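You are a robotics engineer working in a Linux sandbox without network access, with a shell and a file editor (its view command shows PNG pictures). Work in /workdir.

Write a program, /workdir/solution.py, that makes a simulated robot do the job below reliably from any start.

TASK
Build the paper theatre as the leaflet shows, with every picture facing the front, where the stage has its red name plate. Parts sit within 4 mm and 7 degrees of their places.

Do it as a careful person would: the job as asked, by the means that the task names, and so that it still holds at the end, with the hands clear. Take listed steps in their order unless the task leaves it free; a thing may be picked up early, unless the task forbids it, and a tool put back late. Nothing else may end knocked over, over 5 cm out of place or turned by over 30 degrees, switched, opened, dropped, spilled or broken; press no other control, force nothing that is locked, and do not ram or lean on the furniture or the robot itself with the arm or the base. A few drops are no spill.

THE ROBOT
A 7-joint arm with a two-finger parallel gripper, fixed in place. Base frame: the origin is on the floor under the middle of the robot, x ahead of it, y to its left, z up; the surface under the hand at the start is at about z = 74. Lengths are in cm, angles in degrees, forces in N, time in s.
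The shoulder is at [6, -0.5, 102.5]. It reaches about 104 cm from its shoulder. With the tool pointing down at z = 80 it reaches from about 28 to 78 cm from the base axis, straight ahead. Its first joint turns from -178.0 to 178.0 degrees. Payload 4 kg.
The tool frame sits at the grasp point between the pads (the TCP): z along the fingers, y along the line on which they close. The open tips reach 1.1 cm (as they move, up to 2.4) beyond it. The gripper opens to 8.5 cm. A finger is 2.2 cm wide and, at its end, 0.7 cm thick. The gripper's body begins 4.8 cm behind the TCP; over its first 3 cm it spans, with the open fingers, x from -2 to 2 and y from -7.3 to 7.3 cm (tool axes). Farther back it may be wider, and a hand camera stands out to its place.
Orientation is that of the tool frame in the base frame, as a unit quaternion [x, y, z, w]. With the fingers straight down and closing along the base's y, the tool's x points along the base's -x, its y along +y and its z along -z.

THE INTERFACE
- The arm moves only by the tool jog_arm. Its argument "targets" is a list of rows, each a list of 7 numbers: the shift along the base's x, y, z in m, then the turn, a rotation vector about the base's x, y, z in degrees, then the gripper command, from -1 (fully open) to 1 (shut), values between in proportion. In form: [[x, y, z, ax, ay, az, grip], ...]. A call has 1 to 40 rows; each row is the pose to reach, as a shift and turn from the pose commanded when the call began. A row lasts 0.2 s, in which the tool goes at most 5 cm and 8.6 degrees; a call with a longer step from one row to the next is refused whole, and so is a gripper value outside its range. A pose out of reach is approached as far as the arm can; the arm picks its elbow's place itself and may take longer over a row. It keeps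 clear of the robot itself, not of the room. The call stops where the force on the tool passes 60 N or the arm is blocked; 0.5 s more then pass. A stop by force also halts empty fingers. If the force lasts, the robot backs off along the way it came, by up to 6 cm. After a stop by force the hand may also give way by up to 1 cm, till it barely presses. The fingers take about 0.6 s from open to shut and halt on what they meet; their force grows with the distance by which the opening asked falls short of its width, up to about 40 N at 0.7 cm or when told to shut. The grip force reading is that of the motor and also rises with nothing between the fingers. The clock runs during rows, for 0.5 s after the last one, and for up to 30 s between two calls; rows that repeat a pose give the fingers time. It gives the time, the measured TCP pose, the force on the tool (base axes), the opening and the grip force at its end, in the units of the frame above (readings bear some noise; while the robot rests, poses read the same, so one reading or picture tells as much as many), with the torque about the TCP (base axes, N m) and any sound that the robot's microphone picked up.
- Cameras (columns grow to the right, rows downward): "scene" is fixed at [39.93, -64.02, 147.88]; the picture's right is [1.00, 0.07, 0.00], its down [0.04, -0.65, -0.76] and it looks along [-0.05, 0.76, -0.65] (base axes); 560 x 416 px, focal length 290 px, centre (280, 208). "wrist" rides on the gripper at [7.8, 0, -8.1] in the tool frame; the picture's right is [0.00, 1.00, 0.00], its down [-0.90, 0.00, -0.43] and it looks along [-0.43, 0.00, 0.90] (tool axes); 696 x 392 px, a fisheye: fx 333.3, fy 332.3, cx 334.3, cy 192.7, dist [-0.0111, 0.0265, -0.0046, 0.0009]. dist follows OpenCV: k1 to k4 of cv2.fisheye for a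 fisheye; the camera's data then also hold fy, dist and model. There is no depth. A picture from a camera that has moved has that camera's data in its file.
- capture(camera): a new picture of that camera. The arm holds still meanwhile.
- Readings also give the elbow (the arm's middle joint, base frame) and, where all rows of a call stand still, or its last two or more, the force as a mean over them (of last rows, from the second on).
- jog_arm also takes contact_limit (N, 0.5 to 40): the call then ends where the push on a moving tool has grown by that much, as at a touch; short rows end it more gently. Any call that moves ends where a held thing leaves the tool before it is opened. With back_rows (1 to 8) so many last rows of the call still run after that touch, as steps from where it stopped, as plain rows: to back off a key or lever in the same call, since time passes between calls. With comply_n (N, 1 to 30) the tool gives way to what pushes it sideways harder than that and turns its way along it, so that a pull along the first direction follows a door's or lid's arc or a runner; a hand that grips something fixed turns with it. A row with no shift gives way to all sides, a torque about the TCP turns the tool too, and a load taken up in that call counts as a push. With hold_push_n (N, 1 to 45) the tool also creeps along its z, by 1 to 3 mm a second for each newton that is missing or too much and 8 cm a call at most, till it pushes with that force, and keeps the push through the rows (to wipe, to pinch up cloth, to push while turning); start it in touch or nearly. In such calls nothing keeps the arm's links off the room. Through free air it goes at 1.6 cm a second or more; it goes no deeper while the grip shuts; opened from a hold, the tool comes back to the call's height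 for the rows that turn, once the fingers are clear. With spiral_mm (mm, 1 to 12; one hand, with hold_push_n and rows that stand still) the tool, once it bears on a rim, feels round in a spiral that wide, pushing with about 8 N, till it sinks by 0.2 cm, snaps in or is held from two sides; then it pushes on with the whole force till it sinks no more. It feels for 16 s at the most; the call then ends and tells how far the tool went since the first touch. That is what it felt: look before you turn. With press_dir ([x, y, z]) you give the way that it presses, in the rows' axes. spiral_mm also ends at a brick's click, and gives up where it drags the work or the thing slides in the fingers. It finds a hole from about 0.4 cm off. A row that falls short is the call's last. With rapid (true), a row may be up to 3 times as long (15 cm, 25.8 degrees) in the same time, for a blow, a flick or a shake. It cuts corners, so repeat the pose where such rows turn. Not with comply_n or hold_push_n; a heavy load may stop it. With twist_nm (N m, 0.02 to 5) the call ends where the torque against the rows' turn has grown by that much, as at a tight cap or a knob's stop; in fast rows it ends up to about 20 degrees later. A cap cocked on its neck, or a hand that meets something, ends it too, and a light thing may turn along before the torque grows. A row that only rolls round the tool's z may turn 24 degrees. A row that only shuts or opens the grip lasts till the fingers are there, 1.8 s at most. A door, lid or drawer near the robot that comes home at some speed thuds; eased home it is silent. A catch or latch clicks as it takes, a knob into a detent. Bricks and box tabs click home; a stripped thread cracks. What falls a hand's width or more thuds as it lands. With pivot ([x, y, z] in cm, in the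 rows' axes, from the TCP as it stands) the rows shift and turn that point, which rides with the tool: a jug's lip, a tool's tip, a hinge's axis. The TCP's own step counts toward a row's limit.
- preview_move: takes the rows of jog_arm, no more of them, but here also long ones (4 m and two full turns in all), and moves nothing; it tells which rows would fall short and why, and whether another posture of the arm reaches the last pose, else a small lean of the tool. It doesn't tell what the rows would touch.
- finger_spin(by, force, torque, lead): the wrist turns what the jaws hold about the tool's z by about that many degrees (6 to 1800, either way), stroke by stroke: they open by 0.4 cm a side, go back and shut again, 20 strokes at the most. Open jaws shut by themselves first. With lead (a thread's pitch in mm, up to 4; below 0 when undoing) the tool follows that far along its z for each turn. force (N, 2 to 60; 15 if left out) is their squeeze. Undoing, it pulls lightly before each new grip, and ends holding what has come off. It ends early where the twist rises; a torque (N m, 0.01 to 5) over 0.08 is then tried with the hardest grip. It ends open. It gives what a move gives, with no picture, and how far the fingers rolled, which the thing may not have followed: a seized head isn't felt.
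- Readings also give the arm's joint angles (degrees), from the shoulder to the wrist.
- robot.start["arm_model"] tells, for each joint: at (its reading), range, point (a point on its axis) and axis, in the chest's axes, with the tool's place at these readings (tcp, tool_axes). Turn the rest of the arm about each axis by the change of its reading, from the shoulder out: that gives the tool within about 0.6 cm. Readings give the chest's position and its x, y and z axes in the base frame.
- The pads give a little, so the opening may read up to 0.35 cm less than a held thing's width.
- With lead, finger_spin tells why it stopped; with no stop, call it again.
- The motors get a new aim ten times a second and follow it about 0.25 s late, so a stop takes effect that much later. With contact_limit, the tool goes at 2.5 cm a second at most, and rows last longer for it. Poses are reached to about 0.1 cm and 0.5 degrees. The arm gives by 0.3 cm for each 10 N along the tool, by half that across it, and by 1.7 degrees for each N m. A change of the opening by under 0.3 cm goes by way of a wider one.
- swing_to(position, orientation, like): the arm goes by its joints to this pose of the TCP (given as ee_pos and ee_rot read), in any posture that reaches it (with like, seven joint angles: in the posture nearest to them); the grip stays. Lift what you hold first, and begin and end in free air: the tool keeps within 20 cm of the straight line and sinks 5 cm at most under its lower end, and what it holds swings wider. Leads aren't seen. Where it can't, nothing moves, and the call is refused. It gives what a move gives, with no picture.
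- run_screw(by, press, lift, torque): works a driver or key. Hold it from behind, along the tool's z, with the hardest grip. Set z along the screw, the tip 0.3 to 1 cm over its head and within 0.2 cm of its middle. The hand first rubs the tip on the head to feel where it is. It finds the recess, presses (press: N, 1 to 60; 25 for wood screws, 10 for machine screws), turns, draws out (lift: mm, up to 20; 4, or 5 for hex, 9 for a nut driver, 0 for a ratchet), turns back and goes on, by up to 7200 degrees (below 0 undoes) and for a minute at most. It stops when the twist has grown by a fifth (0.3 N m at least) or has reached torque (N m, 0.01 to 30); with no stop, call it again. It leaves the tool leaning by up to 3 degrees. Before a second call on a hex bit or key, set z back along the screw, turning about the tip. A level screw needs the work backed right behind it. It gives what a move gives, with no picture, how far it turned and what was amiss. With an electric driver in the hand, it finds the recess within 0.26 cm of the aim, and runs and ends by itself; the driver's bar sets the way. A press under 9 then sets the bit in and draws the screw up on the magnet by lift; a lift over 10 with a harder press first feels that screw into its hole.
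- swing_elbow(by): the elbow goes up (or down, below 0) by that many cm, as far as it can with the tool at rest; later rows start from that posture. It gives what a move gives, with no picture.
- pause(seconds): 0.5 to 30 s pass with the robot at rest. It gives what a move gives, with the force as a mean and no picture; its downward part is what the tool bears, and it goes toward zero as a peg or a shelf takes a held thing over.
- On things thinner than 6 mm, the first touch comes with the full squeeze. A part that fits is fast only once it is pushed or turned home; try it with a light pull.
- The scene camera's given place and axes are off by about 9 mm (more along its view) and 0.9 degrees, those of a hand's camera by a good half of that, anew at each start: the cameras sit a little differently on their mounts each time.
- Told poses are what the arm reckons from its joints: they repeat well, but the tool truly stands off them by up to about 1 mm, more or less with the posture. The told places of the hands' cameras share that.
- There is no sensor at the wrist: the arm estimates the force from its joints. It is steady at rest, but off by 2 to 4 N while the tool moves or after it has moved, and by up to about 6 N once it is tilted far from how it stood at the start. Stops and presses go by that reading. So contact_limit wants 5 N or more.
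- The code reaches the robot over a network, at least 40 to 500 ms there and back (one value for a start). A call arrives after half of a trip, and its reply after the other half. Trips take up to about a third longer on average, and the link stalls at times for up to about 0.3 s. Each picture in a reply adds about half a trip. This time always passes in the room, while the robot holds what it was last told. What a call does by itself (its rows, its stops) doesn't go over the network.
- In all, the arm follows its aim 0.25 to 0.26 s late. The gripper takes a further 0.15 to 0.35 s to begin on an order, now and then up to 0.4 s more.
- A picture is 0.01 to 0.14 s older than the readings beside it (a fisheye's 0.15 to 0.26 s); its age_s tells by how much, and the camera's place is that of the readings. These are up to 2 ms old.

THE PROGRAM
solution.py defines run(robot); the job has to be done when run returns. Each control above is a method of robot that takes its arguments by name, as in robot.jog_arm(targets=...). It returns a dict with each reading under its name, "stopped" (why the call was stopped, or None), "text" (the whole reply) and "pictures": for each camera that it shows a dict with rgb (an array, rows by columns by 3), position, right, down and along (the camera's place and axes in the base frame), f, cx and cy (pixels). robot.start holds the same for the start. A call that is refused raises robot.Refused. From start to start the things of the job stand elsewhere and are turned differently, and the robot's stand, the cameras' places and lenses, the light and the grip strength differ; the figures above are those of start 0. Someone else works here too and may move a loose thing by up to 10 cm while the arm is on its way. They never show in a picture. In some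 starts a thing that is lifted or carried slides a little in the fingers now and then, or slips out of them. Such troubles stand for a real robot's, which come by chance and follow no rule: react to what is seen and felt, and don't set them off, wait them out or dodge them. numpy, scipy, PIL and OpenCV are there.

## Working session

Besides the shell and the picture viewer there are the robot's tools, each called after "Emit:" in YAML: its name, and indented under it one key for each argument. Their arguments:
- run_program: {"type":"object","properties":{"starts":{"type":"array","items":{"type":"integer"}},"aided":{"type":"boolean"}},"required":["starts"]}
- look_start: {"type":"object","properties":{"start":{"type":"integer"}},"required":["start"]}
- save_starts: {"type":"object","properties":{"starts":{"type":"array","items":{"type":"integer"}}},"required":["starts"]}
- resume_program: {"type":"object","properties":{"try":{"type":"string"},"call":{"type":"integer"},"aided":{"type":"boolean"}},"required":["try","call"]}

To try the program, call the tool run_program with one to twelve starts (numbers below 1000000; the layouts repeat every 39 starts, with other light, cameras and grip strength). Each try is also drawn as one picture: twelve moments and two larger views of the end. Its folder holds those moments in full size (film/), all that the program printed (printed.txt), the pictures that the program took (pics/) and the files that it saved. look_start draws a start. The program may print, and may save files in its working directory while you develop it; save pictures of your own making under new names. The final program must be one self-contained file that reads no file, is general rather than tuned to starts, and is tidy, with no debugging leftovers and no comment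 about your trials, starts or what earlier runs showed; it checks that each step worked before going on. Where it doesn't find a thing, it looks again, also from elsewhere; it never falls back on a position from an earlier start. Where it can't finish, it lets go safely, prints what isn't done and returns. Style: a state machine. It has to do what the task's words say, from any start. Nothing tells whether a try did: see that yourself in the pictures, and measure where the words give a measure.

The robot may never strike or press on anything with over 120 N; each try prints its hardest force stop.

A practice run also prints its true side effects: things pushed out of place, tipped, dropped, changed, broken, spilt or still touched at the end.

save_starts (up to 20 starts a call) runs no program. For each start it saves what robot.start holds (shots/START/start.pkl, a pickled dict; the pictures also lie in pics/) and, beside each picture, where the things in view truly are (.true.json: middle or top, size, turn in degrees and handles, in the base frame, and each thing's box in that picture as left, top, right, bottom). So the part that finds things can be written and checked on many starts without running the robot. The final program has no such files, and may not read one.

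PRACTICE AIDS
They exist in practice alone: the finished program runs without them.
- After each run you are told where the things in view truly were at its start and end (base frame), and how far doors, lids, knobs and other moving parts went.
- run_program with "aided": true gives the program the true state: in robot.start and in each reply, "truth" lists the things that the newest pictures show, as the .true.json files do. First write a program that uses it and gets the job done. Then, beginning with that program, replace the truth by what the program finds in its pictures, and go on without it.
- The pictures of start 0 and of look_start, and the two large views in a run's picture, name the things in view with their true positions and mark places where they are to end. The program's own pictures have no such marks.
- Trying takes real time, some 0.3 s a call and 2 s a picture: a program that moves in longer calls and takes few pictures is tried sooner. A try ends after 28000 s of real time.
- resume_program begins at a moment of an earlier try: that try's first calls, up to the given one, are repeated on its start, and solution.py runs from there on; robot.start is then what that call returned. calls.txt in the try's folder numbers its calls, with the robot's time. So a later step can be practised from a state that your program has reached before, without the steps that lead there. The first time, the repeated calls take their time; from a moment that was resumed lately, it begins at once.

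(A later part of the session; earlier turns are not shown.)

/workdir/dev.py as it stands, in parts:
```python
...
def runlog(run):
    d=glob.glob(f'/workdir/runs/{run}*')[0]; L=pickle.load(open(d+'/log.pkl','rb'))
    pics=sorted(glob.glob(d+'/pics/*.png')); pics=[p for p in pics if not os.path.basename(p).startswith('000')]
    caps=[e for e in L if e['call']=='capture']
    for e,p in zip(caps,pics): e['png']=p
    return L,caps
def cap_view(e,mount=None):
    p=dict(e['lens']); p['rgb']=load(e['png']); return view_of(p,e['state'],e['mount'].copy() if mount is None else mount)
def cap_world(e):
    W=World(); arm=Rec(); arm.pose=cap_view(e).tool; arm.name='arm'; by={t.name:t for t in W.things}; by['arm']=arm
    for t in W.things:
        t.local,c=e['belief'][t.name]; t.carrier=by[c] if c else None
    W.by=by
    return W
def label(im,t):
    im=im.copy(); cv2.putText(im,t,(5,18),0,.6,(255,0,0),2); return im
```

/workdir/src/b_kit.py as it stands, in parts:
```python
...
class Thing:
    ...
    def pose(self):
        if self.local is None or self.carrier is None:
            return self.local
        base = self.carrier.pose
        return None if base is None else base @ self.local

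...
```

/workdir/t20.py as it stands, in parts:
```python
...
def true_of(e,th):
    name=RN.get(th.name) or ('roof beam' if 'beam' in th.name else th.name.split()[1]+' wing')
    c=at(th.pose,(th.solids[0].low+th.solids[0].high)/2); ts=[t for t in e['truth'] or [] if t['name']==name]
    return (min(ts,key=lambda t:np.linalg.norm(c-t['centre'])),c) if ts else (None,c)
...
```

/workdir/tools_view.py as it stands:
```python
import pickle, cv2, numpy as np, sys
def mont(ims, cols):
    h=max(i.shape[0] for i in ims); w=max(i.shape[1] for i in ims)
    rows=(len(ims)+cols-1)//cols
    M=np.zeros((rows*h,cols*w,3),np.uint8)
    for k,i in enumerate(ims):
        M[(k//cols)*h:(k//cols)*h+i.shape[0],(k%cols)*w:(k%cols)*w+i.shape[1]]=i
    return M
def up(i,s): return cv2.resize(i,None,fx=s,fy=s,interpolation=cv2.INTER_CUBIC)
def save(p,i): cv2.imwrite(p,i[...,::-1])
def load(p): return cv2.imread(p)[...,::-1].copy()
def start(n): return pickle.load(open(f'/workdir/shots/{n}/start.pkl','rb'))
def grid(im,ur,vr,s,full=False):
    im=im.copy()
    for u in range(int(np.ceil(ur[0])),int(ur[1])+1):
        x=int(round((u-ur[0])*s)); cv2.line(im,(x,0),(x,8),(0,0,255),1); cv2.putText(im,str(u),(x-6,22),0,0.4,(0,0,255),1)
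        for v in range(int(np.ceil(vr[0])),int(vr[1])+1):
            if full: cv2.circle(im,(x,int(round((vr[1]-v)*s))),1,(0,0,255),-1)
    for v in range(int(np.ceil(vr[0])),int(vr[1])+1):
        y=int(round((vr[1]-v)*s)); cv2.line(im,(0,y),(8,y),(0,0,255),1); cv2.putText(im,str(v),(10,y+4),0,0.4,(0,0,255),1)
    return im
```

```bash
cd /workdir && cat src/g_job.py; cat z_dev.py; cat dev.py
```

```text
# ------------------------------------------------------------------ the job


class Unfinished(Exception):
    """The job cannot go on."""


class Moved(Exception):
    """A thing is not where it was seen before."""


def camera_pose(eye, yaw, lean=(0, 0)):
    """The tool's pose that puts the wrist camera at this place."""
    T = tool_pose((0, 0, 0), yaw, lean)
    return pose(np.asarray(eye) - at(T, told_mount()[:3, 3])) @ T


def round_shoulder(radius, angle, z):
    return np.append(SHOULDER[:2] + radius * heading(angle), z)


SURVEYS = [[camera_pose(round_shoulder(36, angle, 126), angle - 25) for angle in (62, 36, 10, -18)],
           [camera_pose(round_shoulder(33, angle, 114), angle - 15) for angle in (-35, -10, 15, 40, 65)],
           [camera_pose(round_shoulder(46, angle, 126), angle - 180, 25 * heading(angle)) for angle in (62, 36, 10, -18)]]

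# Where to aim at one try after another: along a slot and across it.
CARD_AIMS = [(0, 0), (0, 0.14), (0, -0.14), (0.35, 0), (-0.35, 0), (0, 0.28), (0, -0.28), (0.7, 0), (-0.7, 0), (0, 0)]
BEAM_AIMS = [(0, 0), (0, 0.25), (0, -0.25), (0.2, 0), (-0.2, 0), (0, 0.45), (0, -0.45), (0, 0)]


class Job:
    """The state machine.  Each state is a method that does its step, checks it and returns the next state."""

    def __init__(self, robot):
        self.arm, self.world = Arm(robot), World()
        for card in self.world.cards:
            card.grasps = card_grasps(card)
        first, second = self.world.beams
        first.grasps = second.grasps = beam_grasps(first)
        self.views, self.tries = [], Counter()
        self.calibrated = False
        self.transfer = self.held = self.origin = self.failure = None
        self.misses = 0

    # ---------------------------------------------------------- getting about

    def count(self, what, limit):
        """Counts a try and gives how many came before it.  Too many end the job."""
        self.tries[what] += 1
        if self.tries[what] > limit:
            raise Unfinished(f"could not {what}")
        return self.tries[what] - 1

    def safe_height(self, T):
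        """The TCP's height at which the hand, turned like this, and its load pass over everything."""
        world, tops = self.world, [TABLE_Z + 14.0]
        for solid, place in world.solids(but=[world.leaflet, self.held]):
            tops.append(at(place, solid.corners)[:, 2].max())
        points = hand_cloud(2.0)[0]
        if self.held:
            points = np.concatenate([points, at(self.held.local, self.held.solids[0].corners)])
        return max(tops) + 2.5 + T[2, 3] - at(T, points)[:, 2].min()

    def overhead(self, T):
        """The way from a pose straight up to the safe height."""
        line = plumb_line(T, self.safe_height(T)) or [within_reach(T, 0.5)]
        return plumb_line(T, self.safe_height(line[-1])) or line

    def travel(self, T):
        """Climbs, and crosses over to above this pose."""
        climb, end = self.overhead(self.arm.pose), self.overhead(T)[-1]
        self.arm.move(*climb, climb[-1], end)
        self.arm.lift_elbow()

    def descend(self, T):
        line = [P for P in plumb_line(T, self.arm.pose[2, 3] - 1.0)[::-1] if P[2, 3] > T[2, 3] + 1.0]
        self.arm.move(*line, within_reach(T))

    def withdraw(self):
        """Takes the hand up and back toward the robot."""
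        here = self.arm.pose
        home = turned_like(here, round_shoulder(42, bearing(here), max(here[2, 3], 96)))
        self.travel(home)
        self.arm.move(raised(home, max(112 - home[2, 3], 0)))

    def locate(self, slab, view, focus):
        """Corrects the pose of the stage or a board by a picture."""
        for shift in (0, 2.5):
            found = refit(self.world, slab, [view], shift, focus)
            if convincing(found):
                return slab.put(found.pose)
        raise Moved()

    # ---------------------------------------------------------- getting to know the table

    def survey(self):
        attempt = self.count("find all the parts", 2 * len(SURVEYS))
        first, *others = SURVEYS[attempt % len(SURVEYS)]
        self.withdraw()
        if not self.held:
            self.arm.set_fingers(0)
        self.arm.swing(first)
        self.arm.move(first)
        self.views = [self.arm.look()] + self.views[:4 * bool(attempt % len(SURVEYS))]
        for T in others:
            self.arm.move(T)
            self.views.insert(0, self.arm.look())
        return self.find_parts if self.calibrated else self.calibrate_camera

    def calibrate_camera(self):
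        arm, world, stage, close = self.arm, self.world, self.world.stage, []
        found = find_slab(world, stage, self.views, calibrated=False)
        if found.match < 0.55:
            return self.survey
        stage.put(found.pose)
        x, y = stage.pose[:2, 3]
        angle = bearing(tool_pose((x, y, 90), 0))
        self.travel(tool_pose((x, y, 93), angle - 45))
        for z, opening, yaws in ((93, FULL_OPENING, (-45, -135, -225, -315)), (84, 1.0, (-315, -225, -135, -45))):
            arm.set_fingers(opening)
            for yaw in yaws:
                arm.move(within_reach(tool_pose((x, y, z), angle + yaw), 0.6))
                close.append(arm.look())
                if len(close) == 4 and find_slab(world, stage, close, calibrated=False).match < 0.5:
                    return self.survey
        found = calibrate(arm.mount, world.edges(stage), stage.pose, close + self.views, world.hiders(stage))
        if found.match < 0.62:
            arm.mount[:] = told_mount()
            return self.survey
        stage.put(found.pose)
        self.views += close[:4]
        self.calibrated = True
        return self.find_parts

    def find_parts(self):
        world, views = self.world, self.views
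        for slab in (world.stage, *world.boards.values()):
            found = Fit(None) if slab.pose is None else refit(world, slab, nearest(views, slab.pose[:3, 3], 3), 2.0)
            if not convincing(found):
                found = find_slab(world, slab, views)
            if found.match < 0.48:
                return self.survey
            slab.put(raised(found.pose, TABLE_Z - found.pose[2, 3]))
        world.leaflet.put(find_leaflet(world, views).pose)
        loose = [beam for beam in world.beams if beam.carrier not in (world.stage, self.arm)]
        for beam in loose:
            near = [] if beam.pose is None else nearest(views, beam.pose[:3, 3], 4)
            found = refit_beam(world, beam, near) if near else Fit(None)
            beam.put(*(found.pose, beam.carrier) if convincing(found) else (None, None))
        for beam in loose:
            if beam.pose is None:
                found = find_beam(world, beam, views)
                if found.match < 0.4:
                    return self.survey
                beam.put(found.pose)
        self.tries["find all the parts"] = 0
        return self.carry if self.held else self.choose

    # ---------------------------------------------------------- one pick and place after another

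    def choose(self):
        if self.failure:
            return self.finish
        if self.world.crest.carrier is self.world.stage:
            return self.inspect
        self.transfer = next_transfer(self.world)
        if not self.transfer:
            self.count("find room for the hand at the next part", 1)
            return self.survey
        return self.approach

    def sight(self, thing, views):
        """Corrects the pose of the thing to be picked up by the latest pictures."""
        if thing.carrier is not None and thing in self.world.cards:
            return self.locate(thing.carrier, views[-1], thing.local[:3, 3])
        found = refit_beam(self.world, thing, views)
        if not convincing(found, 0.4):
            raise Moved()
        thing.put(found.pose, thing.carrier)

    def approach(self):
        thing, grasp, arm = self.transfer.thing, self.transfer.grasp, self.arm
        self.count(f"pick up the {thing.name}", 10)
        planned = thing.pose
        self.travel(planned @ grasp.entry)
        arm.set_fingers(self.transfer.pick_opening)
        views = [arm.look()]
        self.sight(thing, views)
        if np.linalg.norm(at(thing.pose, thing.solids[0].corners) - at(planned, thing.solids[0].corners), axis=1).max() > 1.0:
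            return self.choose
        T = thing.pose @ grasp.entry
        hover = raised(T, top_of(thing) + 1.0 - at(T, (0, 0, 2.4))[2])
        self.descend(hover)
        self.sight(thing, views + [arm.look()])
        return self.grip

    def grip(self):
        thing, grasp, arm = self.transfer.thing, self.transfer.grasp, self.arm
        T, tips = thing.pose @ grasp.entry, (0, 0, 2.0)
        rise = arm.pose[2, 3] - T[2, 3]
        if not arm.feel(*(arm.followable(within_reach(raised(T, part * rise)), tips) for part in (0.85, 0.4, 0))):
            raise Blocked()
        arm.set_fingers(0)
        if not 0.45 * grasp.width < arm.width < grasp.width + 0.35:
            arm.set_fingers(max(self.transfer.pick_opening, arm.width + 0.8))
            raise Moved()
        ideal = inv(grasp.tool)
        shift = (inv(arm.pose) @ T)[:3, 3] * (1, 0, 1)
        self.origin, self.held, self.misses = (thing.carrier, thing.local), thing, 0
        thing.carrier, thing.local, arm.held_width = arm, pose(shift) @ ideal, grasp.width
        return self.lift

    def lift(self):
        arm = self.arm
        arm.move(within_reach(raised(arm.pose, 2.0)), step=0.5)
        view = arm.look()
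        board, place = self.origin
        if board is not None:
            found = refit(self.world, board, [view], focus=place[:3, 3])
            if found.match < 0.35 or found.pose[2, 3] > TABLE_Z + 0.6:
                arm.feel(raised(arm.pose, -2.0))
                self.transfer = self.way_back()
                return self.release
        self.check_hold(view)
        return self.carry

    def way_back(self):
        """The transfer that puts the held thing back where it was taken from."""
        old, (carrier, local) = self.transfer, self.origin
        return Transfer(old.thing, old.grasp, carrier, local, (old.pick_opening,) * 2, 0)

    def check_hold(self, view):
        thing = self.held
        if thing in self.world.beams:
            found = refit_held(self.world, thing, view)
            if found.match > 0.5:
                thing.local = inv(view.tool) @ found.pose

    def target(self):
        """Where the held thing is to go, in its carrier's frame, as things stand and after the misses so far."""
        world, goal = self.world, self.transfer.goal
        if self.held is world.crest and self.transfer.carrier is world.stage:
            left, right = sorted((at(beam.local, (BEAM_SLOT, 0, 0)) for beam in world.beams), key=lambda slot: slot[0])
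            goal = flat(*(left + right)[:2] / 2, 0, np.degrees(np.arctan2(*(right - left)[1::-1]))) @ pose(-goal[:3, 3] * (1, 1, 0)) @ goal
        aims = BEAM_AIMS if self.held in world.beams else CARD_AIMS
        return pose((*aims[self.misses % len(aims)], 0)) @ goal

    def tool_at(self, local, height=0.0):
        """The tool's pose that has the held thing this high over a pose in its carrier's frame."""
        T = raised(self.transfer.carrier.pose @ local @ inv(self.held.local), height)
        return self.arm.followable(within_reach(T), self.held.local[:3, 3])

    def look_at_goal(self):
        view = self.arm.look()
        self.locate(self.transfer.carrier, view, self.transfer.goal[:3, 3])
        self.check_hold(view)

    def carry(self):
        self.travel(self.transfer.carrier.pose @ self.transfer.goal @ inv(self.held.local))
        self.look_at_goal()
        self.descend(self.tool_at(self.target(), self.transfer.depth + 1.5))
        return self.align

    def align(self):
        for gap in (0.8, 0.35):
            self.look_at_goal()
            self.arm.feel(self.tool_at(self.target(), self.transfer.depth + gap))
        self.look_at_goal()
        return self.insert

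    def insert(self):
        arm, thing, depth, target = self.arm, self.held, self.transfer.depth, self.target()
        sway = ((0, 0.1), (0, -0.03), (0.11, -0.1), (-0.11, -0.2), (0.11, -0.3), (0, -0.42)) if depth else ()
        way = [self.tool_at(pose((0, across, 0)) @ target, depth + height) for across, height in sway]
        arm.feel(*way, self.tool_at(target, -0.1), limit=11.0 if depth else 6.0, step=0.25)
        short = thing.pose[2, 3] - (self.transfer.carrier.pose @ target)[2, 3]
        if short < max(depth - 0.6, 0.35):
            if depth and (thing in self.world.beams or thing is self.world.crest):
                arm.feel(self.tool_at(self.transfer.goal, max(short, 0) + 0.1), step=0.15)
            return self.release
        self.misses += 1
        self.count(f"set the {thing.name} in", 12)
        arm.move(within_reach(raised(arm.pose, depth + 1.5 - short)), step=0.7)
        return self.align

    def release(self):
        arm, thing, transfer = self.arm, self.held, self.transfer
        arm.held_width = self.held = None
        loose = transfer.grasp.width + 0.35
        arm.set_fingers(loose, loose, loose, transfer.release_opening)
        thing.carrier, thing.local = transfer.carrier, transfer.goal
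        arm.move(*plumb_line(arm.pose, top_of(thing) + 4.5), step=2.0)
        return self.verify if thing.carrier is self.world.stage else self.choose

    def look_at_stage(self, place):
        """A picture from over a place on the stage, set right by how the stage looks in it."""
        arm, stage = self.arm, self.world.stage
        self.travel(turned_like(arm.pose, at(stage.pose, (*place, 16))))
        view = arm.look()
        self.locate(stage, view, (*place, 8))
        return view

    def verify(self):
        world, thing = self.world, self.transfer.thing
        near_side = np.sign(at(inv(world.stage.pose), SHOULDER)[:2] - thing.local[:2, 3])
        aside = near_side * ((5, 0) if thing in world.beams else (0, 8))
        for side in (1, -1):
            found = refit_seated(world, thing, [self.look_at_stage(thing.local[:2, 3] + side * aside)])
            if found.count > 12 and found.match > 0.4:
                thing.put(found.pose, world.stage)
                return self.choose
        return self.search

    def search(self):
        raise Unfinished(f"lost the {self.transfer.thing.name}")

    # ---------------------------------------------------------- mishaps and the end

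    def note_slip(self):
        self.held.put(None)
        self.held = None
        return self.search

    def note_move(self):
        self.count("keep track of the things", 10)
        return self.survey

    def retreat(self):
        self.count("move freely", 6)
        if self.held is None and self.arm.width < 1.0:
            self.arm.set_fingers(1.2)
        return self.survey

    def inspect(self):
        self.look_at_stage((0, 0))
        return self.finish

    def give_up(self):
        """Puts back what is held or, failing that, lets go of it where it touches something."""
        arm = self.arm
        self.tries.clear()
        if self.held and self.origin and self.origin[0] is not None:
            self.transfer, self.origin, self.misses = self.way_back(), None, 0
            return self.carry
        if self.held:
            self.held.put(None)
            self.held = arm.held_width = None
            arm.feel(raised(arm.pose, TABLE_Z + 2.4 - arm.pose[2, 3]), limit=6.0)
            arm.set_fingers(arm.width + 1.5)
        return self.finish

    def finish(self):
        world = self.world
        try:
            self.withdraw()
        except (Blocked, self.arm.robot.Refused):
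            print("The hand could not be taken clear.")
        left = [part.name for part in world.cards + world.beams if part.carrier is not world.stage]
        if self.failure:
            print(f"Stopped: {self.failure}. Not in place: {', '.join(left) or 'nothing that is known'}.")
        else:
            print("The theatre is built.")


def run(robot):
    job = Job(robot)
    state = job.survey
    while state:
        try:
            state = state()
        except Slipped:
            state = job.note_slip
        except Moved:
            state = job.note_move
        except (Blocked, robot.Refused):
            state = job.retreat
        except Unfinished as reason:
            job.failure = job.failure or reason
            state = job.give_up


# ---- development only
import pickle as _pickle, time as _time, sys as _sys, traceback as _tb
_LOG = []
def _state():
    f = _sys._getframe(); names = []
    while f:
        if isinstance(f.f_locals.get('self'), Job): names.append(f.f_code.co_name); job = f.f_locals['self']
        f = f.f_back
    return (names[-1], job) if names else ('', None)
class Logged:
    def __init__(s, robot):
        s.r = robot; s.start = robot.start; s.Refused = robot.Refused; s.state = robot.start; s.n = 0
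    def __getattr__(s, name):
        f = getattr(s.r, name)
        def call(**kw):
            s.n += 1
            tag, job = _state()
            try: r = f(**kw)
            except s.Refused as why:
                print('<%d %s refused %s>' % (s.n, tag, str(why)[:90])); s.n -= 1; raise
            e = dict(n=s.n, call=name, tag=tag, thing=job.transfer.thing.name if job.transfer else '', cpu=_time.process_time())
            if name == 'capture':
                p = r['pictures'][kw['camera']]
                e.update(camera=kw['camera'], lens={k: v for k, v in p.items() if k != 'rgb'}, truth=r.get('truth'), mount=job.arm.mount.copy(),
                         belief={t.name: (t.local, getattr(t.carrier, 'name', 'arm' if t.carrier else None)) for t in job.world.things})
            elif name != 'preview_move':
                s.state = {k: v for k, v in r.items() if k not in ('pictures', 'truth')}; e['kw'] = kw
                if r.get('stopped'): print('[%d %s %s %s]' % (s.n, tag, e['thing'][:9], 'LEFT' if 'left the' in r['stopped'] else 'touch' if 'as was asked' in r['stopped'] else r['stopped'][:70]), end='')
            e['state'] = {k: v for k, v in s.state.items() if k not in ('pictures', 'truth', 'arm_model')}
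            if tag == 'survey' and _LOG and _LOG[-1]['tag'] != tag: print('<%d survey after %s %s>' % (s.n, _LOG[-1]['tag'], e['thing'][:9]), end='')
            _LOG.append(e)
            return r
        return call
_run = run
def run(robot):
    try:
        _run(Logged(robot))
    except Exception:
        print(_tb.format_exc()[-900:])
    _pickle.dump(_LOG, open('log.pkl', 'wb'))
    print('clock', _LOG[-1]['state']['clock'], 'cpu %.0f' % _time.process_time(), 'calls', len(_LOG))
import glob, time, json, os
for _f in sorted(glob.glob('/workdir/src/[a-y]_*.py')): exec(compile(open(_f).read(),_f,'exec'))
from tools_view import *
np.set_printoptions(precision=3,suppress=True,linewidth=200)
def view_of(p,state,mount):
    T=pose(state['ee_pos']); T[:3,:3]=told_tool_axes(p); return View(p,T,state['width'],mount)
def draw(view,items,s=2):
    im=up(np.clip(view.rgb,0,255).astype(np.uint8),s)
    for edges,T,solids in items:
        tr=Trace(view,edges,T,solids,2)
        if not len(tr.uv): continue
        o,c=tr.peaks()
        for uv,oo,cc in zip(tr.uv,o,c):
            cv2.circle(im,tuple(int(round(x)) for x in (uv+.5)*s-.5),1,(0,255,0) if abs(oo)<1 and cc>.4 else (255,0,255),-1)
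    return im
def truth_of(n):
    T={}
    for c in ('scene','wrist'):
        for t in json.load(open(f'/workdir/shots/{n%39}/pics/000_{c}.true.json'))['things']: T[(t['name'],tuple(t['centre']))]=t
    return list(T.values())
def dataset(n,run='011'):
    L=pickle.load(open(f'/workdir/runs/{run}_start{n}/log.pkl','rb')); mount=told_mount()
    V=[view_of(r['pictures']['wrist'],r['state'],mount) for r in L]
    for v,r in zip(V,L): v.tag=r['tag']
    T={}
    for r in L:
        for t in r['truth'] or []: T[t['name'] if 'beam' not in t['name'] and 'wing' not in t['name'] else (t['name'],round(t['centre'][0]),round(t['centre'][1]))]=t
    return V,T,mount
DS=(2,4,5,8,15,19,20,22,25,28,35,49)
def beam_truth(t):
    return flat(*t['centre'],t['yaw']+90)
NAMES={'fountain figure':'fountain','armchair figure':'armchair','flower urn figure':'flower urn','dancer figure':'dancer','footlight strip':'footlights','garden backdrop':'backdrop','stage arch':'arch','roof crest':'crest'}
_G={}
def true_world(n):
    W=World(); T=truth_of(n)
    for t in T:
        if t['name']=='theatre stage': W.stage.put(flat(*t['centre'][:2],74,t['yaw']))
        if t['name'] in NAMES:
            c=W.card[NAMES[t['name']]]
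            if c.board.pose is None: c.board.put(flat(*t['centre'][:2],74.8,t['yaw'])@inv(c.rack))
    for b,t in zip(W.beams,[t for t in T if t['name']=='roof beam']):
        b.put(beam_truth(t)@pose(turn=(t['tilt'] if t['tilt']>60 else 0,0,0)))
    for b,T in zip(W.beams,pickle.load(open('/workdir/beams.pkl','rb')).get(n%39,())): b.put(T)
    W.leaflet.put(W.stage.pose@pose((0,0,-200)))
    for c in W.cards+W.beams:
        if c.name not in _G: _G[c.name]=(card_grasps if c in W.cards else beam_grasps)(c)
        c.grasps=_G[c.name]
    return W
def describe(tr):
    if not tr: return 'NONE'
    g=tr.grasp.tool; tip=at(g,(0,0,2.4))
    return ('skew ' if len(tr.grasp.slacks)==1 else '')+'%s c%.1f tip(%.1f %.1f %.1f) dir%s op%.1f/%.1f'%(tr.thing.name,tr.cost,*tip,np.round(g[:3,2],1).tolist(),tr.pick_opening,tr.release_opening)
def plan_image(W,title='',S=5.0,extra=()):
    im=np.full((int(120*S),int(85*S),3),255,np.uint8)
    P=lambda p:(int((p[0]-10)*S),int((75-p[1])*S))
    for r in (50,60,70): cv2.circle(im,P(SHOULDER),int(r*S),(200,200,255),1)
    for th in W.things:
        if th.pose is None or th.pose[2,3]<0: continue
        for s,T in th.placed_solids():
            c=at(T,list(product(*zip(s.low,s.high)))); h=cv2.convexHull(np.array([P(p) for p in c]))
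            cv2.polylines(im,[h],True,(200,0,0) if th in W.beams else (0,120,0) if th in W.cards else (0,0,0),1)
        if th in W.beams: cv2.putText(im,th.name[0]+posture(th.pose)[0],P(at(th.pose,(-7,0,0))),0,.4,(200,0,0),1)
    cv2.circle(im,P(at(W.stage.pose,(0,-8.4,0))),3,(255,0,0),-1)
    cv2.putText(im,title,(5,20),0,.7,(0,0,0),2)
    return im
class Rec: pass
def runlog(run):
    d=glob.glob(f'/workdir/runs/{run}*')[0]; L=pickle.load(open(d+'/log.pkl','rb'))
    pics=sorted(glob.glob(d+'/pics/*.png')); pics=[p for p in pics if not os.path.basename(p).startswith('000')]
    caps=[e for e in L if e['call']=='capture']
    for e,p in zip(caps,pics): e['png']=p
    return L,caps
def cap_view(e,mount=None):
    p=dict(e['lens']); p['rgb']=load(e['png']); return view_of(p,e['state'],e['mount'].copy() if mount is None else mount)
def cap_world(e):
    W=World(); arm=Rec(); arm.pose=cap_view(e).tool; arm.name='arm'; by={t.name:t for t in W.things}; by['arm']=arm
    for t in W.things:
        t.local,c=e['belief'][t.name]; t.carrier=by[c] if c else None
    W.by=by
    return W
def label(im,t):
    im=im.copy(); cv2.putText(im,t,(5,18),0,.6,(255,0,0),2); return im
```

```bash
cd /workdir && cat t20.py && cat tools_view.py && cat ex4.py && ls runs | tail -40 && cat sub.py
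```

```text
# in-hand pose of the held thing by truth, per look: offset of true centre from belief, in the tool frame
from dev import *
RN={v:k for k,v in NAMES.items()}
def true_of(e,th):
    name=RN.get(th.name) or ('roof beam' if 'beam' in th.name else th.name.split()[1]+' wing')
    c=at(th.pose,(th.solids[0].low+th.solids[0].high)/2); ts=[t for t in e['truth'] or [] if t['name']==name]
    return (min(ts,key=lambda t:np.linalg.norm(c-t['centre'])),c) if ts else (None,c)
if __name__=='__main__':
  for run in sys.argv[1:]:
    L,C=runlog(run); print(run,'grip',np.median([e['state']['grip_force'] for e in C if e['tag']=='align'])); last=None; 
    for e in C:
        W=cap_world(e); th=W.by.get(e['thing'])
        if th is None or getattr(th.carrier,'name','')!='arm': continue
        t,c=true_of(e,th)
        if t is None: continue
        d=W.by['arm'].pose[:3,:3].T@(np.array(t['centre'])-c); key=(e['thing'],)
        if last is None or last[0]!=key: last=(key,d,t['tilt']); 
        if np.linalg.norm(d-last[1])>0.22 or abs(t['tilt']-last[2])>=2 and 'beam' not in e['thing'] and e['tag']!='carry':
            print('  ',e['n'],e['tag'],e['thing'],'was',last[1].round(2),last[2],'now',d.round(2),'tilt',t['tilt']); last=(key,d,t['tilt'])
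import pickle, cv2, numpy as np, sys
def mont(ims, cols):
    h=max(i.shape[0] for i in ims); w=max(i.shape[1] for i in ims)
    rows=(len(ims)+cols-1)//cols
    M=np.zeros((rows*h,cols*w,3),np.uint8)
    for k,i in enumerate(ims):
        M[(k//cols)*h:(k//cols)*h+i.shape[0],(k%cols)*w:(k%cols)*w+i.shape[1]]=i
    return M
def up(i,s): return cv2.resize(i,None,fx=s,fy=s,interpolation=cv2.INTER_CUBIC)
def save(p,i): cv2.imwrite(p,i[...,::-1])
def load(p): return cv2.imread(p)[...,::-1].copy()
def start(n): return pickle.load(open(f'/workdir/shots/{n}/start.pkl','rb'))
def grid(im,ur,vr,s,full=False):
    im=im.copy()
    for u in range(int(np.ceil(ur[0])),int(ur[1])+1):
        x=int(round((u-ur[0])*s)); cv2.line(im,(x,0),(x,8),(0,0,255),1); cv2.putText(im,str(u),(x-6,22),0,0.4,(0,0,255),1)
        for v in range(int(np.ceil(vr[0])),int(vr[1])+1):
            if full: cv2.circle(im,(x,int(round((vr[1]-v)*s))),1,(0,0,255),-1)
    for v in range(int(np.ceil(vr[0])),int(vr[1])+1):
        y=int(round((vr[1]-v)*s)); cv2.line(im,(0,y),(8,y),(0,0,255),1); cv2.putText(im,str(v),(10,y+4),0,0.4,(0,0,255),1)
    return im

import pickle
def restore(robot, run, n):
    L = pickle.load(open(f'/workdir/runs/{run}/log.pkl', 'rb'))
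    e = [e for e in L if e['call'] == 'capture' and e['n'] <= n + 1][-1]
    job = Job(robot); by = {t.name: t for t in job.world.things}; by['arm'] = job.arm
    for t in job.world.things:
        t.local, c = e['belief'][t.name]; t.carrier = by[c] if c else None
        if c == 'arm': job.held = t
    job.arm.mount[:] = e['mount']
    job.arm.grip = [x for x in L if x['call'] == 'jog_arm' and x['n'] <= n][-1]['kw']['targets'][-1][6]
    return job
def run(robot):
    job = restore(robot, '013_start42', 111); arm = job.arm; W = job.world; card = job.held
    goal = lambda: W.stage.pose @ card.seat @ inv(card.local)
    foot = card.local[:3, 3]
    def measure():
        arm.reading = robot.pause(seconds=0.5)
        v = arm.look(); T = W.stage.pose.copy(); T[2, 3] = 74
        f = fit(W.edges(W.stage), T, [v], W.hiders(W.stage), (1, 1, .1, .1, .1, 3), (6, 4, 3, 2))
        P = flat(0, 0, 0, yaw_of(f.pose)); P[:3, 3] = at(f.pose, card.seat[:3, 3]) - at(P, card.seat[:3, 3])
        W.stage.put(P); return (inv(P @ card.seat) @ card.pose)[:3, 3], f.match
    job.descend(raised(goal(), TAB + 1.2))
    for limit, zig, off in [(8, 0, 0), (18, 0, 0), (18, 0, .08), (18, 0, -.08), (18, 0, .16), (18, 0, -.16), (10, .12, .08), (10, .12, -.08), (10, .12, .16), (10, .12, -.16), (25, 0, .13), (25, 0, -.13)]:
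        side = W.stage.pose[:3, 1]
        for gap in (0.7, 0.25):
            measure(); arm.steer(pose(side * off) @ raised(goal(), TAB + gap), foot)
        d, m = measure(); before = W.stage.pose.copy(); start = arm.pose
        if zig:
            way = [pose(side * zig * s) @ raised(start, -z) for s, z in ((0, .2), (1, .27), (-1, .37), (1, .47), (0, .6), (0, d[2] + .1))]
        else: way = [raised(start, -d[2] - .1)]
        arm.move(*way, step=0.25, contact_limit=float(limit)); st = bool(arm.reading['stopped']); F = arm.reading['ft_force']
        d2, m2 = measure()
        print('lim %d zig %.2f off %+.2f: before y%+.2f x%+.2f m%.2f -> y%+.2f z%.2f stop %d F%s stage %+.2f' % (limit, zig, off, d[1], d[0], m, d2[1], d2[2], st, F, (inv(before) @ W.stage.pose)[1, 3]))
        arm.move(raised(arm.pose, TAB + 1.2 - d2[2]), step=0.7)
002_start1
004_start0
005_start0
006_start0
007_start0
008_start0
009_start0
010_start1
010_start10
011_start15
011_start19
011_start2
011_start20
011_start22
011_start25
011_start28
011_start35
011_start4
011_start49
011_start5
011_start8
012_start0
013_start40
013_start42
013_start45
013_start46
013_start48
013_start51
013_start52
013_start53
014_start45
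015_start42
016_start106
016_start116
016_start80
016_start82
016_start86
016_start93
016_start95
016_start98
def sub(path, old, new):
    s=open(path).read(); assert s.count(old)==1,(path,old,s.count(old)); open(path,'w').write(s.replace(old,new))
def between(path, a, b, new):
    s=open(path).read(); i=s.index(a); j=s.index(b,i) if b else len(s); open(path,'w').write(s[:i]+new+s[j:])
```

```bash
cd /workdir && export OMP_NUM_THREADS=1 OPENBLAS_NUM_THREADS=1 && cat t18.py && for r in 106 116 98 86; do echo == $r; cat runs/016_start$r/printed.txt | head -20; done
```

```text
# kinematic stand-in: runs the state machine with perfect sight, checks paths for collisions and reach
from dev import *
import dev
LEAF=pickle.load(open('leaf.pkl','rb'))
def leaflet_truth(n):
    if n in LEAF: return flat(*LEAF[n]['centre'][:2],74,LEAF[n]['yaw'])@pose((0,-9.65,0))
    p=start(n); return None
class Fake:
    class Refused(Exception): pass
    def __init__(s,n):
        st=start(n); s.T=pose(st['ee_pos']); s.T[:3,:3]=Rotation.from_quat(st['ee_rot']).as_matrix(); s.w=8.53; s.notes={}; s.rows=0; s.calls=0; s.start=s.read(); s.n=n
    def read(s): return {'ee_pos':s.T[:3,3].copy(),'ee_rot':Rotation.from_matrix(s.T[:3,:3]).as_quat(),'width':s.w,'stopped':None,'joint angles':[0]*7}
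    def note(s,k,v):
        f=sys._getframe(); names=[]
        while f:
            if isinstance(f.f_locals.get('self'),Job): names.append(f.f_code.co_name)
            f=f.f_back
        k=(names[-1],s.job.transfer.thing.name if s.job.transfer else '',k); s.notes[k]=min(v,s.notes.get(k,99))
    def check(s,T,free):
        J=s.job; W=J.world
        j=joints_for(T); D=np.linalg.norm(wrist_of(T))
        if D>73.3: s.note('reach',73.3-D)
        if j[5]>115.5: s.note('j6',115.5-j[5])
        if abs(j[6])>174: s.note('j7',174-abs(j[6]))
        if j[3]>143: s.note('j4',143-j[3])
        pts=at(T,hand_cloud(round(s.w,1))[0]); held=None
        if J.held and J.held.local is not None:
            e=J.held.edges[::3,0]; held=at(T@J.held.local,e)
        for th in W.things:
            if th.pose is None or th is J.held: continue
            for sol,P in th.placed_solids():
                b=inv(P)
                if np.linalg.norm(P[:3,3]-T[:3,3])>55: continue
                d=sol.distance(at(b,pts)).min()
                if d<(0.3 if th is W.leaflet else -0.02) and not (J.transfer and th is J.transfer.thing and not free): s.note('hand>'+th.name,d)
                if held is not None:
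                    d=sol.distance(at(b,held)).min()
                    if d<(0.3 if th is W.leaflet else -0.05) and th not in (J.transfer.carrier,J.origin[0]) and not ('beam' in th.name+J.held.name and J.transfer.carrier is W.stage and T[2,3]<92): s.note('load>'+th.name,d)
    def jog_arm(s,targets,**kw):
        O=s.T; s.calls+=1; assert 1<=len(targets)<=40; last=O
        for r in targets:
            T=pose(turn=r[3:6])@O; T[:3,3]=O[:3,3]+np.array(r[:3])*100; s.rows+=1
            assert np.linalg.norm(T[:3,3]-last[:3,3])<=5.001 and np.linalg.norm(turn_of(T@inv(last)))<=8.6,(r,)
            w=4.265*(1-r[6]); J=s.job
            s.w=max(w,J.transfer.grasp.width) if J.transfer and (J.held or sys._getframe(2).f_code.co_name=='grip') else w
            if np.abs(T-last).max()>1e-6:
                M=T.copy(); M[:3,3]=(T[:3,3]+last[:3,3])/2
                s.check(T,'contact_limit' not in kw and sys._getframe(3).f_code.co_name!='release')
            last=T
        s.T=last; return s.read()
    def swing_to(s,position,orientation,like):
        s.T=pose(position); s.T[:3,:3]=Rotation.from_quat(orientation).as_matrix(); return s.read()
def run_fake(n,resurvey=False):
    R=Fake(n); g=dev.__dict__
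    g['card_grasps_']=g.get('card_grasps_',g['card_grasps']); 
    class J(Job):
        def __init__(s,robot):
            s.arm,s.world=Arm(robot),true_world(n); s.views,s.tries=[],Counter(); s.calibrated=True; s.transfer=s.held=s.origin=s.failure=None; s.misses=0
            L=leaflet_truth(n)
            if L is not None: s.world.leaflet.put(L)
            s.arm.look=lambda:None; robot.job=s; s.seq=[]
        def locate(s,*a): pass
        def sight(s,*a): pass
        def check_hold(s,*a): pass
        def find_parts(s): s.tries['find all the parts']=0; return s.carry if s.held else s.choose
        def release(s):
            if s.transfer.carrier is not s.world.stage: s.seq.append(s.transfer.thing.name[0]+':'+posture(s.transfer.goal)[0])
            return Job.release(s)
    g['refit']=lambda W,t,*a,**k:Fit(t.pose,1,100,(1,1,1)); g['refit_seated']=lambda W,t,v:Fit(t.pose,1,100,(1,1,1))
    old=g['Job']; job=J(R); g['Job']=lambda r:job
    try: g['run'](R)
    finally: g['Job']=old
    print(n,'calls',R.calls,'rows',R.rows,job.seq,'' if leaflet_truth(n) is not None else 'NOLEAF',['%s/%s/%s %.1f'%(*k,v) for k,v in R.notes.items()],flush=True)
if __name__=='__main__':
    for n in map(int,sys.argv[1:]): run_fake(n)
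== 106
[225 insert left colu touch][232 insert left colu touch][239 insert left colu touch][246 insert left colu touch][253 insert left colu touch]The theatre is built.
clock 621.0 cpu 39 calls 374
== 116
<93 survey after align flower ur><113 survey after align flower ur>[155 insert footlight touch][162 insert footlight touch][169 insert footlight touch][176 insert footlight touch][181 align footlight touch][183 insert footlight touch][188 align footlight touch][190 insert footlight touch][197 insert footlight touch][202 align footlight touch][204 insert footlight touch][209 align footlight touch][211 insert footlight touch][218 insert footlight touch][225 insert footlight touch][232 insert footlight touch][239 insert footlight touch][248 insert footlight touch][255 insert footlight touch][262 insert footlight touch][269 insert footlight touch][276 insert footlight touch][283 insert footlight touch][290 insert footlight touch][297 insert footlight touch][302 align footlight touch][304 insert footlight touch][311 insert footlight touch][318 insert footlight touch][325 insert footlight touch][332 insert footlight touch][333 give_up footlight touch]Stopped: could not set the footlights in. Not in place: footlights, dancer, backdrop, left tree, right tree, left column, right column, arch, crest, first beam, second beam.
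clock 456.3 cpu 44 calls 336
== 98
<137 survey after align dancer>[148 carry dancer LEFT]Stopped: lost the dancer. Not in place: dancer, backdrop, left tree, right tree, left column, right column, arch, crest, first beam, second beam.
clock 285.7 cpu 35 calls 151
== 86
[65 carry armchair LEFT]Stopped: lost the armchair. Not in place: armchair, flower urn, footlights, dancer, backdrop, left tree, right tree, left column, right column, arch, crest, first beam, second beam.
clock 161.0 cpu 28 calls 67
```

```bash
cd /workdir && export OMP_NUM_THREADS=1 OPENBLAS_NUM_THREADS=1 && cat > t21.py <<'E'
# all calls of one transfer with the true in-hand offset
from t20 import *
run,name=sys.argv[1],sys.argv[2]; lim=int(sys.argv[3]) if len(sys.argv)>3 else 30
L,C=runlog(run); k=0
for e in L:
    if e['thing']!=name or e['tag'] in('approach','survey') and len(sys.argv)<5: continue
    s=e['state']; k+=1
    if k>lim: break
    if e['call']=='capture':
        W=cap_world(e); th=W.by[name]
        t,c=true_of(e,th) if th.pose is not None else (None,None)
        d=W.by['arm'].pose[:3,:3].T@(np.array(t['centre'])-c) if t else None
        print(e['n'],e['tag'],'look',None if d is None else (d.round(2),t['tilt'],t['yaw'],t['size']),getattr(th.carrier,'name',''))
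    else: print(e['n'],e['tag'],e['call'],len(e['kw'].get('targets',[])),'t%.1f'%s['clock'],s['ee_pos'],'w',s['width'],'g',s['grip_force'],'F',s['ft_force'],(s['stopped'] or '')[:30])
E
python3 t21.py 016_start106 "left column" 16; python3 t21.py 016_start116 footlights 14; python3 t21.py 016_start98 dancer 28;  python3 t21.py 016_start86 armchair 28
```

```text
213 grip jog_arm 10 t373.9 [50.43, 7.26, 87.06] w 2.21 g 0.1 F [-0.5, -1.3, -1.1] 
214 grip jog_arm 1 t375.4 [50.44, 7.27, 87.07] w 0.21 g 28.2 F [-0.5, -1.1, -1.2] 
215 lift jog_arm 6 t377.4 [50.47, 7.27, 89.06] w 0.21 g 27.0 F [-0.8, -1.8, -2.1] 
216 lift look (array([0.09, 0.04, 0.01]), 0, -45.0, [4.0, 0.2, 12.4]) arm
217 carry jog_arm 14 t381.6 [32.96, 29.26, 103.13] w 0.21 g 28.2 F [-1.2, -1.6, -1.1] 
218 carry look (array([-0.26, -0.01,  0.37]), 4, -46.0, [4.0, 0.2, 12.4]) arm
219 carry jog_arm 6 t384.2 [33.15, 29.13, 90.78] w 0.21 g 27.9 F [-1.3, -2.8, -0.3] 
220 align look (array([-0.25,  0.02,  0.42]), 4, -46.0, [4.0, 0.2, 12.4]) arm
221 align jog_arm 3 t386.2 [33.09, 29.24, 90.01] w 0.21 g 28.0 F [-1.6, -1.9, -0.6] 
222 align look (array([-0.22, -0.02,  0.35]), 4, -46.0, [4.0, 0.2, 12.4]) arm
223 align jog_arm 3 t388.2 [33.09, 29.06, 89.21] w 0.21 g 27.2 F [-2.5, -1.4, 0.0] 
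224 align look (array([-0.24, -0.03,  0.35]), 4, -46.0, [4.0, 0.2, 12.4]) arm
225 insert jog_arm 12 t390.9 [33.07, 29.13, 89.19] w 0.21 g 27.9 F [-3.5, -1.2, 0.1] stopped in row 6: the force on
226 insert jog_arm 4 t392.6 [33.08, 29.16, 90.39] w 0.21 g 27.7 F [-2.3, -1.3, -1.7] 
227 align look (array([-0.22, -0.03,  0.33]), 4, -46.0, [4.0, 0.2, 12.4]) arm
228 align jog_arm 3 t394.5 [33.11, 29.21, 89.71] w 0.21 g 28.0 F [-1.3, -1.5, 1.1] 
143 grip jog_arm 8 t243.9 [55.44, 40.47, 79.08] w 2.21 g 0.0 F [0.0, 0.7, 0.7] 
144 grip jog_arm 1 t245.4 [55.43, 40.48, 79.11] w 0.2 g 36.4 F [-0.2, 0.2, 0.5] 
145 lift jog_arm 6 t247.2 [55.48, 40.49, 81.16] w 0.2 g 36.5 F [-1.4, 0.8, 0.3] 
146 lift look (array([0.09, 0.03, 0.89]), 1, -90.0, [13.2, 0.2, 3.8]) arm
147 carry jog_arm 15 t251.2 [47.15, 8.22, 94.76] w 0.2 g 36.6 F [-0.6, -0.3, 0.1] 
148 carry look (array([0.07, 0.05, 0.89]), 0, -87.0, [13.2, 0.2, 3.8]) arm
149 carry jog_arm 6 t253.4 [47.15, 8.34, 82.48] w 0.2 g 35.9 F [-0.6, 0.1, 0.7] 
150 align look (array([0.15, 0.06, 0.91]), 0, -87.0, [13.2, 0.2, 3.8]) arm
151 align jog_arm 3 t254.9 [47.16, 8.36, 81.72] w 0.2 g 36.4 F [-0.6, 0.4, -0.2] 
152 align look (array([0.13, 0.04, 0.95]), 0, -87.0, [13.2, 0.2, 3.8]) arm
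153 align jog_arm 2 t256.3 [47.22, 8.29, 81.28] w 0.2 g 36.5 F [-1.1, -0.6, 0.4] 
154 align look (array([ 0.1 , -0.01,  0.91]), 0, -87.0, [13.2, 0.2, 3.8]) arm
155 insert jog_arm 13 t259.4 [47.22, 8.28, 80.53] w 0.2 g 36.7 F [-1.6, -0.8, 1.3] stopped in row 11: the force o
156 insert jog_arm 5 t261.1 [47.19, 8.28, 82.41] w 0.2 g 36.7 F [-0.9, -0.4, -1.1] 
127 grip jog_arm 12 t240.4 [59.14, 51.3, 81.24] w 2.21 g 0.0 F [-0.5, 1.5, 2.4] 
128 grip jog_arm 1 t241.8 [59.14, 51.3, 81.27] w 0.2 g 18.2 F [-0.7, 1.4, 2.7] 
129 lift jog_arm 6 t243.7 [59.1, 51.27, 83.25] w 0.2 g 17.9 F [-0.7, 1.2, 0.0] 
130 lift look (array([ 0.3 , -0.03,  1.05]), 0, -95.0, [3.6, 0.2, 7.8]) arm
131 carry jog_arm 21 t248.8 [61.53, 18.27, 96.98] w 0.2 g 18.9 F [0.7, 1.1, 2.2] 
132 carry look (array([ 0.29, -0.04,  0.98]), 0, 1.0, [3.6, 0.2, 7.8]) arm
133 carry jog_arm 6 t250.9 [61.55, 18.13, 84.52] w 0.2 g 18.2 F [0.6, -0.8, 1.6] 
134 align look (array([0.28, 0.01, 1.02]), 0, 1.0, [3.6, 0.2, 7.8]) arm
135 align jog_arm 3 t252.4 [61.53, 18.28, 83.9] w 0.2 g 18.1 F [0.4, -1.6, 2.8] 
136 align look (array([ 0.3 , -0.04,  1.  ]), 0, 1.0, [3.6, 0.2, 7.8]) arm
148 carry jog_arm 23 t280.7 [57.39, 9.17, 102.32] w 0.0 g 19.2 F [-1.4, -0.6, 1.0] stopped in row 18: the held th
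149 finish jog_arm 7 t282.8 [47.4, 6.31, 102.47] w 0.0 g 19.1 F [0.0, 0.6, 1.4] 
150 finish swing_elbow 0 t284.1 [47.41, 6.31, 102.47] w 0.0 g 19.5 F [-0.3, 0.7, 1.0] 
151 finish jog_arm 5 t285.7 [47.37, 6.35, 112.01] w 0.0 g 19.2 F [0.0, 1.2, 0.0] 
61 grip jog_arm 10 t149.4 [56.43, 40.67, 81.07] w 2.2 g 0.1 F [-1.6, -1.0, 0.1] 
62 grip jog_arm 1 t150.9 [56.43, 40.66, 81.08] w 0.19 g 14.8 F [-1.7, -1.2, 0.3] 
63 lift jog_arm 6 t153.0 [56.44, 40.69, 83.08] w 0.19 g 15.4 F [-0.8, -0.8, -0.1] 
64 lift look (array([-0.38, -0.02,  1.92]), 9, -94.0, [4.1, 0.2, 6.4]) arm
65 carry jog_arm 16 t156.0 [57.55, 38.12, 96.79] w 0.0 g 16.9 F [0.8, -3.0, 0.9] stopped in row 7: the held thi
66 finish jog_arm 9 t158.8 [39.11, 25.23, 96.65] w 0.0 g 17.0 F [-0.7, -1.2, -0.1] 
67 finish jog_arm 6 t161.0 [39.51, 24.81, 112.04] w 0.0 g 17.0 F [-0.5, -1.1, 0.2] 
```

```bash
cd /workdir && export OMP_NUM_THREADS=1 OPENBLAS_NUM_THREADS=1 && cat > t22.py <<'E'
from dev import *
ims=[]
for run,n in (('016_start116',146),('016_start116',150),('016_start98',130),('016_start98',134),('016_start106',216),('016_start106',220),('016_start86',64)):
    L,C=runlog(run); e=[c for c in C if c['n']==n][0]; v=cap_view(e)
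    im=up(np.clip(v.rgb[:,274:394],0,255).astype(np.uint8),2); ims.append(label(im,run[9:]+' %d'%n)); print(run,v.mount[:3,3])
save('v/a.png',mont(ims,7))
E
python3 t22.py; ls runs/016_start98/film | head -20; ls runs/016_start98
```

```text
016_start116 [ 7.411 -0.363 -7.603]
016_start116 [ 7.411 -0.363 -7.603]
016_start98 [ 8.02   0.392 -8.516]
016_start98 [ 8.02   0.392 -8.516]
016_start106 [ 7.787  0.418 -8.762]
016_start106 [ 7.787  0.418 -8.762]
016_start86 [ 7.409  0.184 -7.419]
00_0s.png
01_26s.png
02_47s.png
03_60s.png
04_107s.png
05_120s.png
06_146s.png
07_164s.png
08_197s.png
09_220s.png
10_267s.png
11_286s.png
calls.txt
film
film.png
log.pkl
pics
printed.txt
solution.py
```

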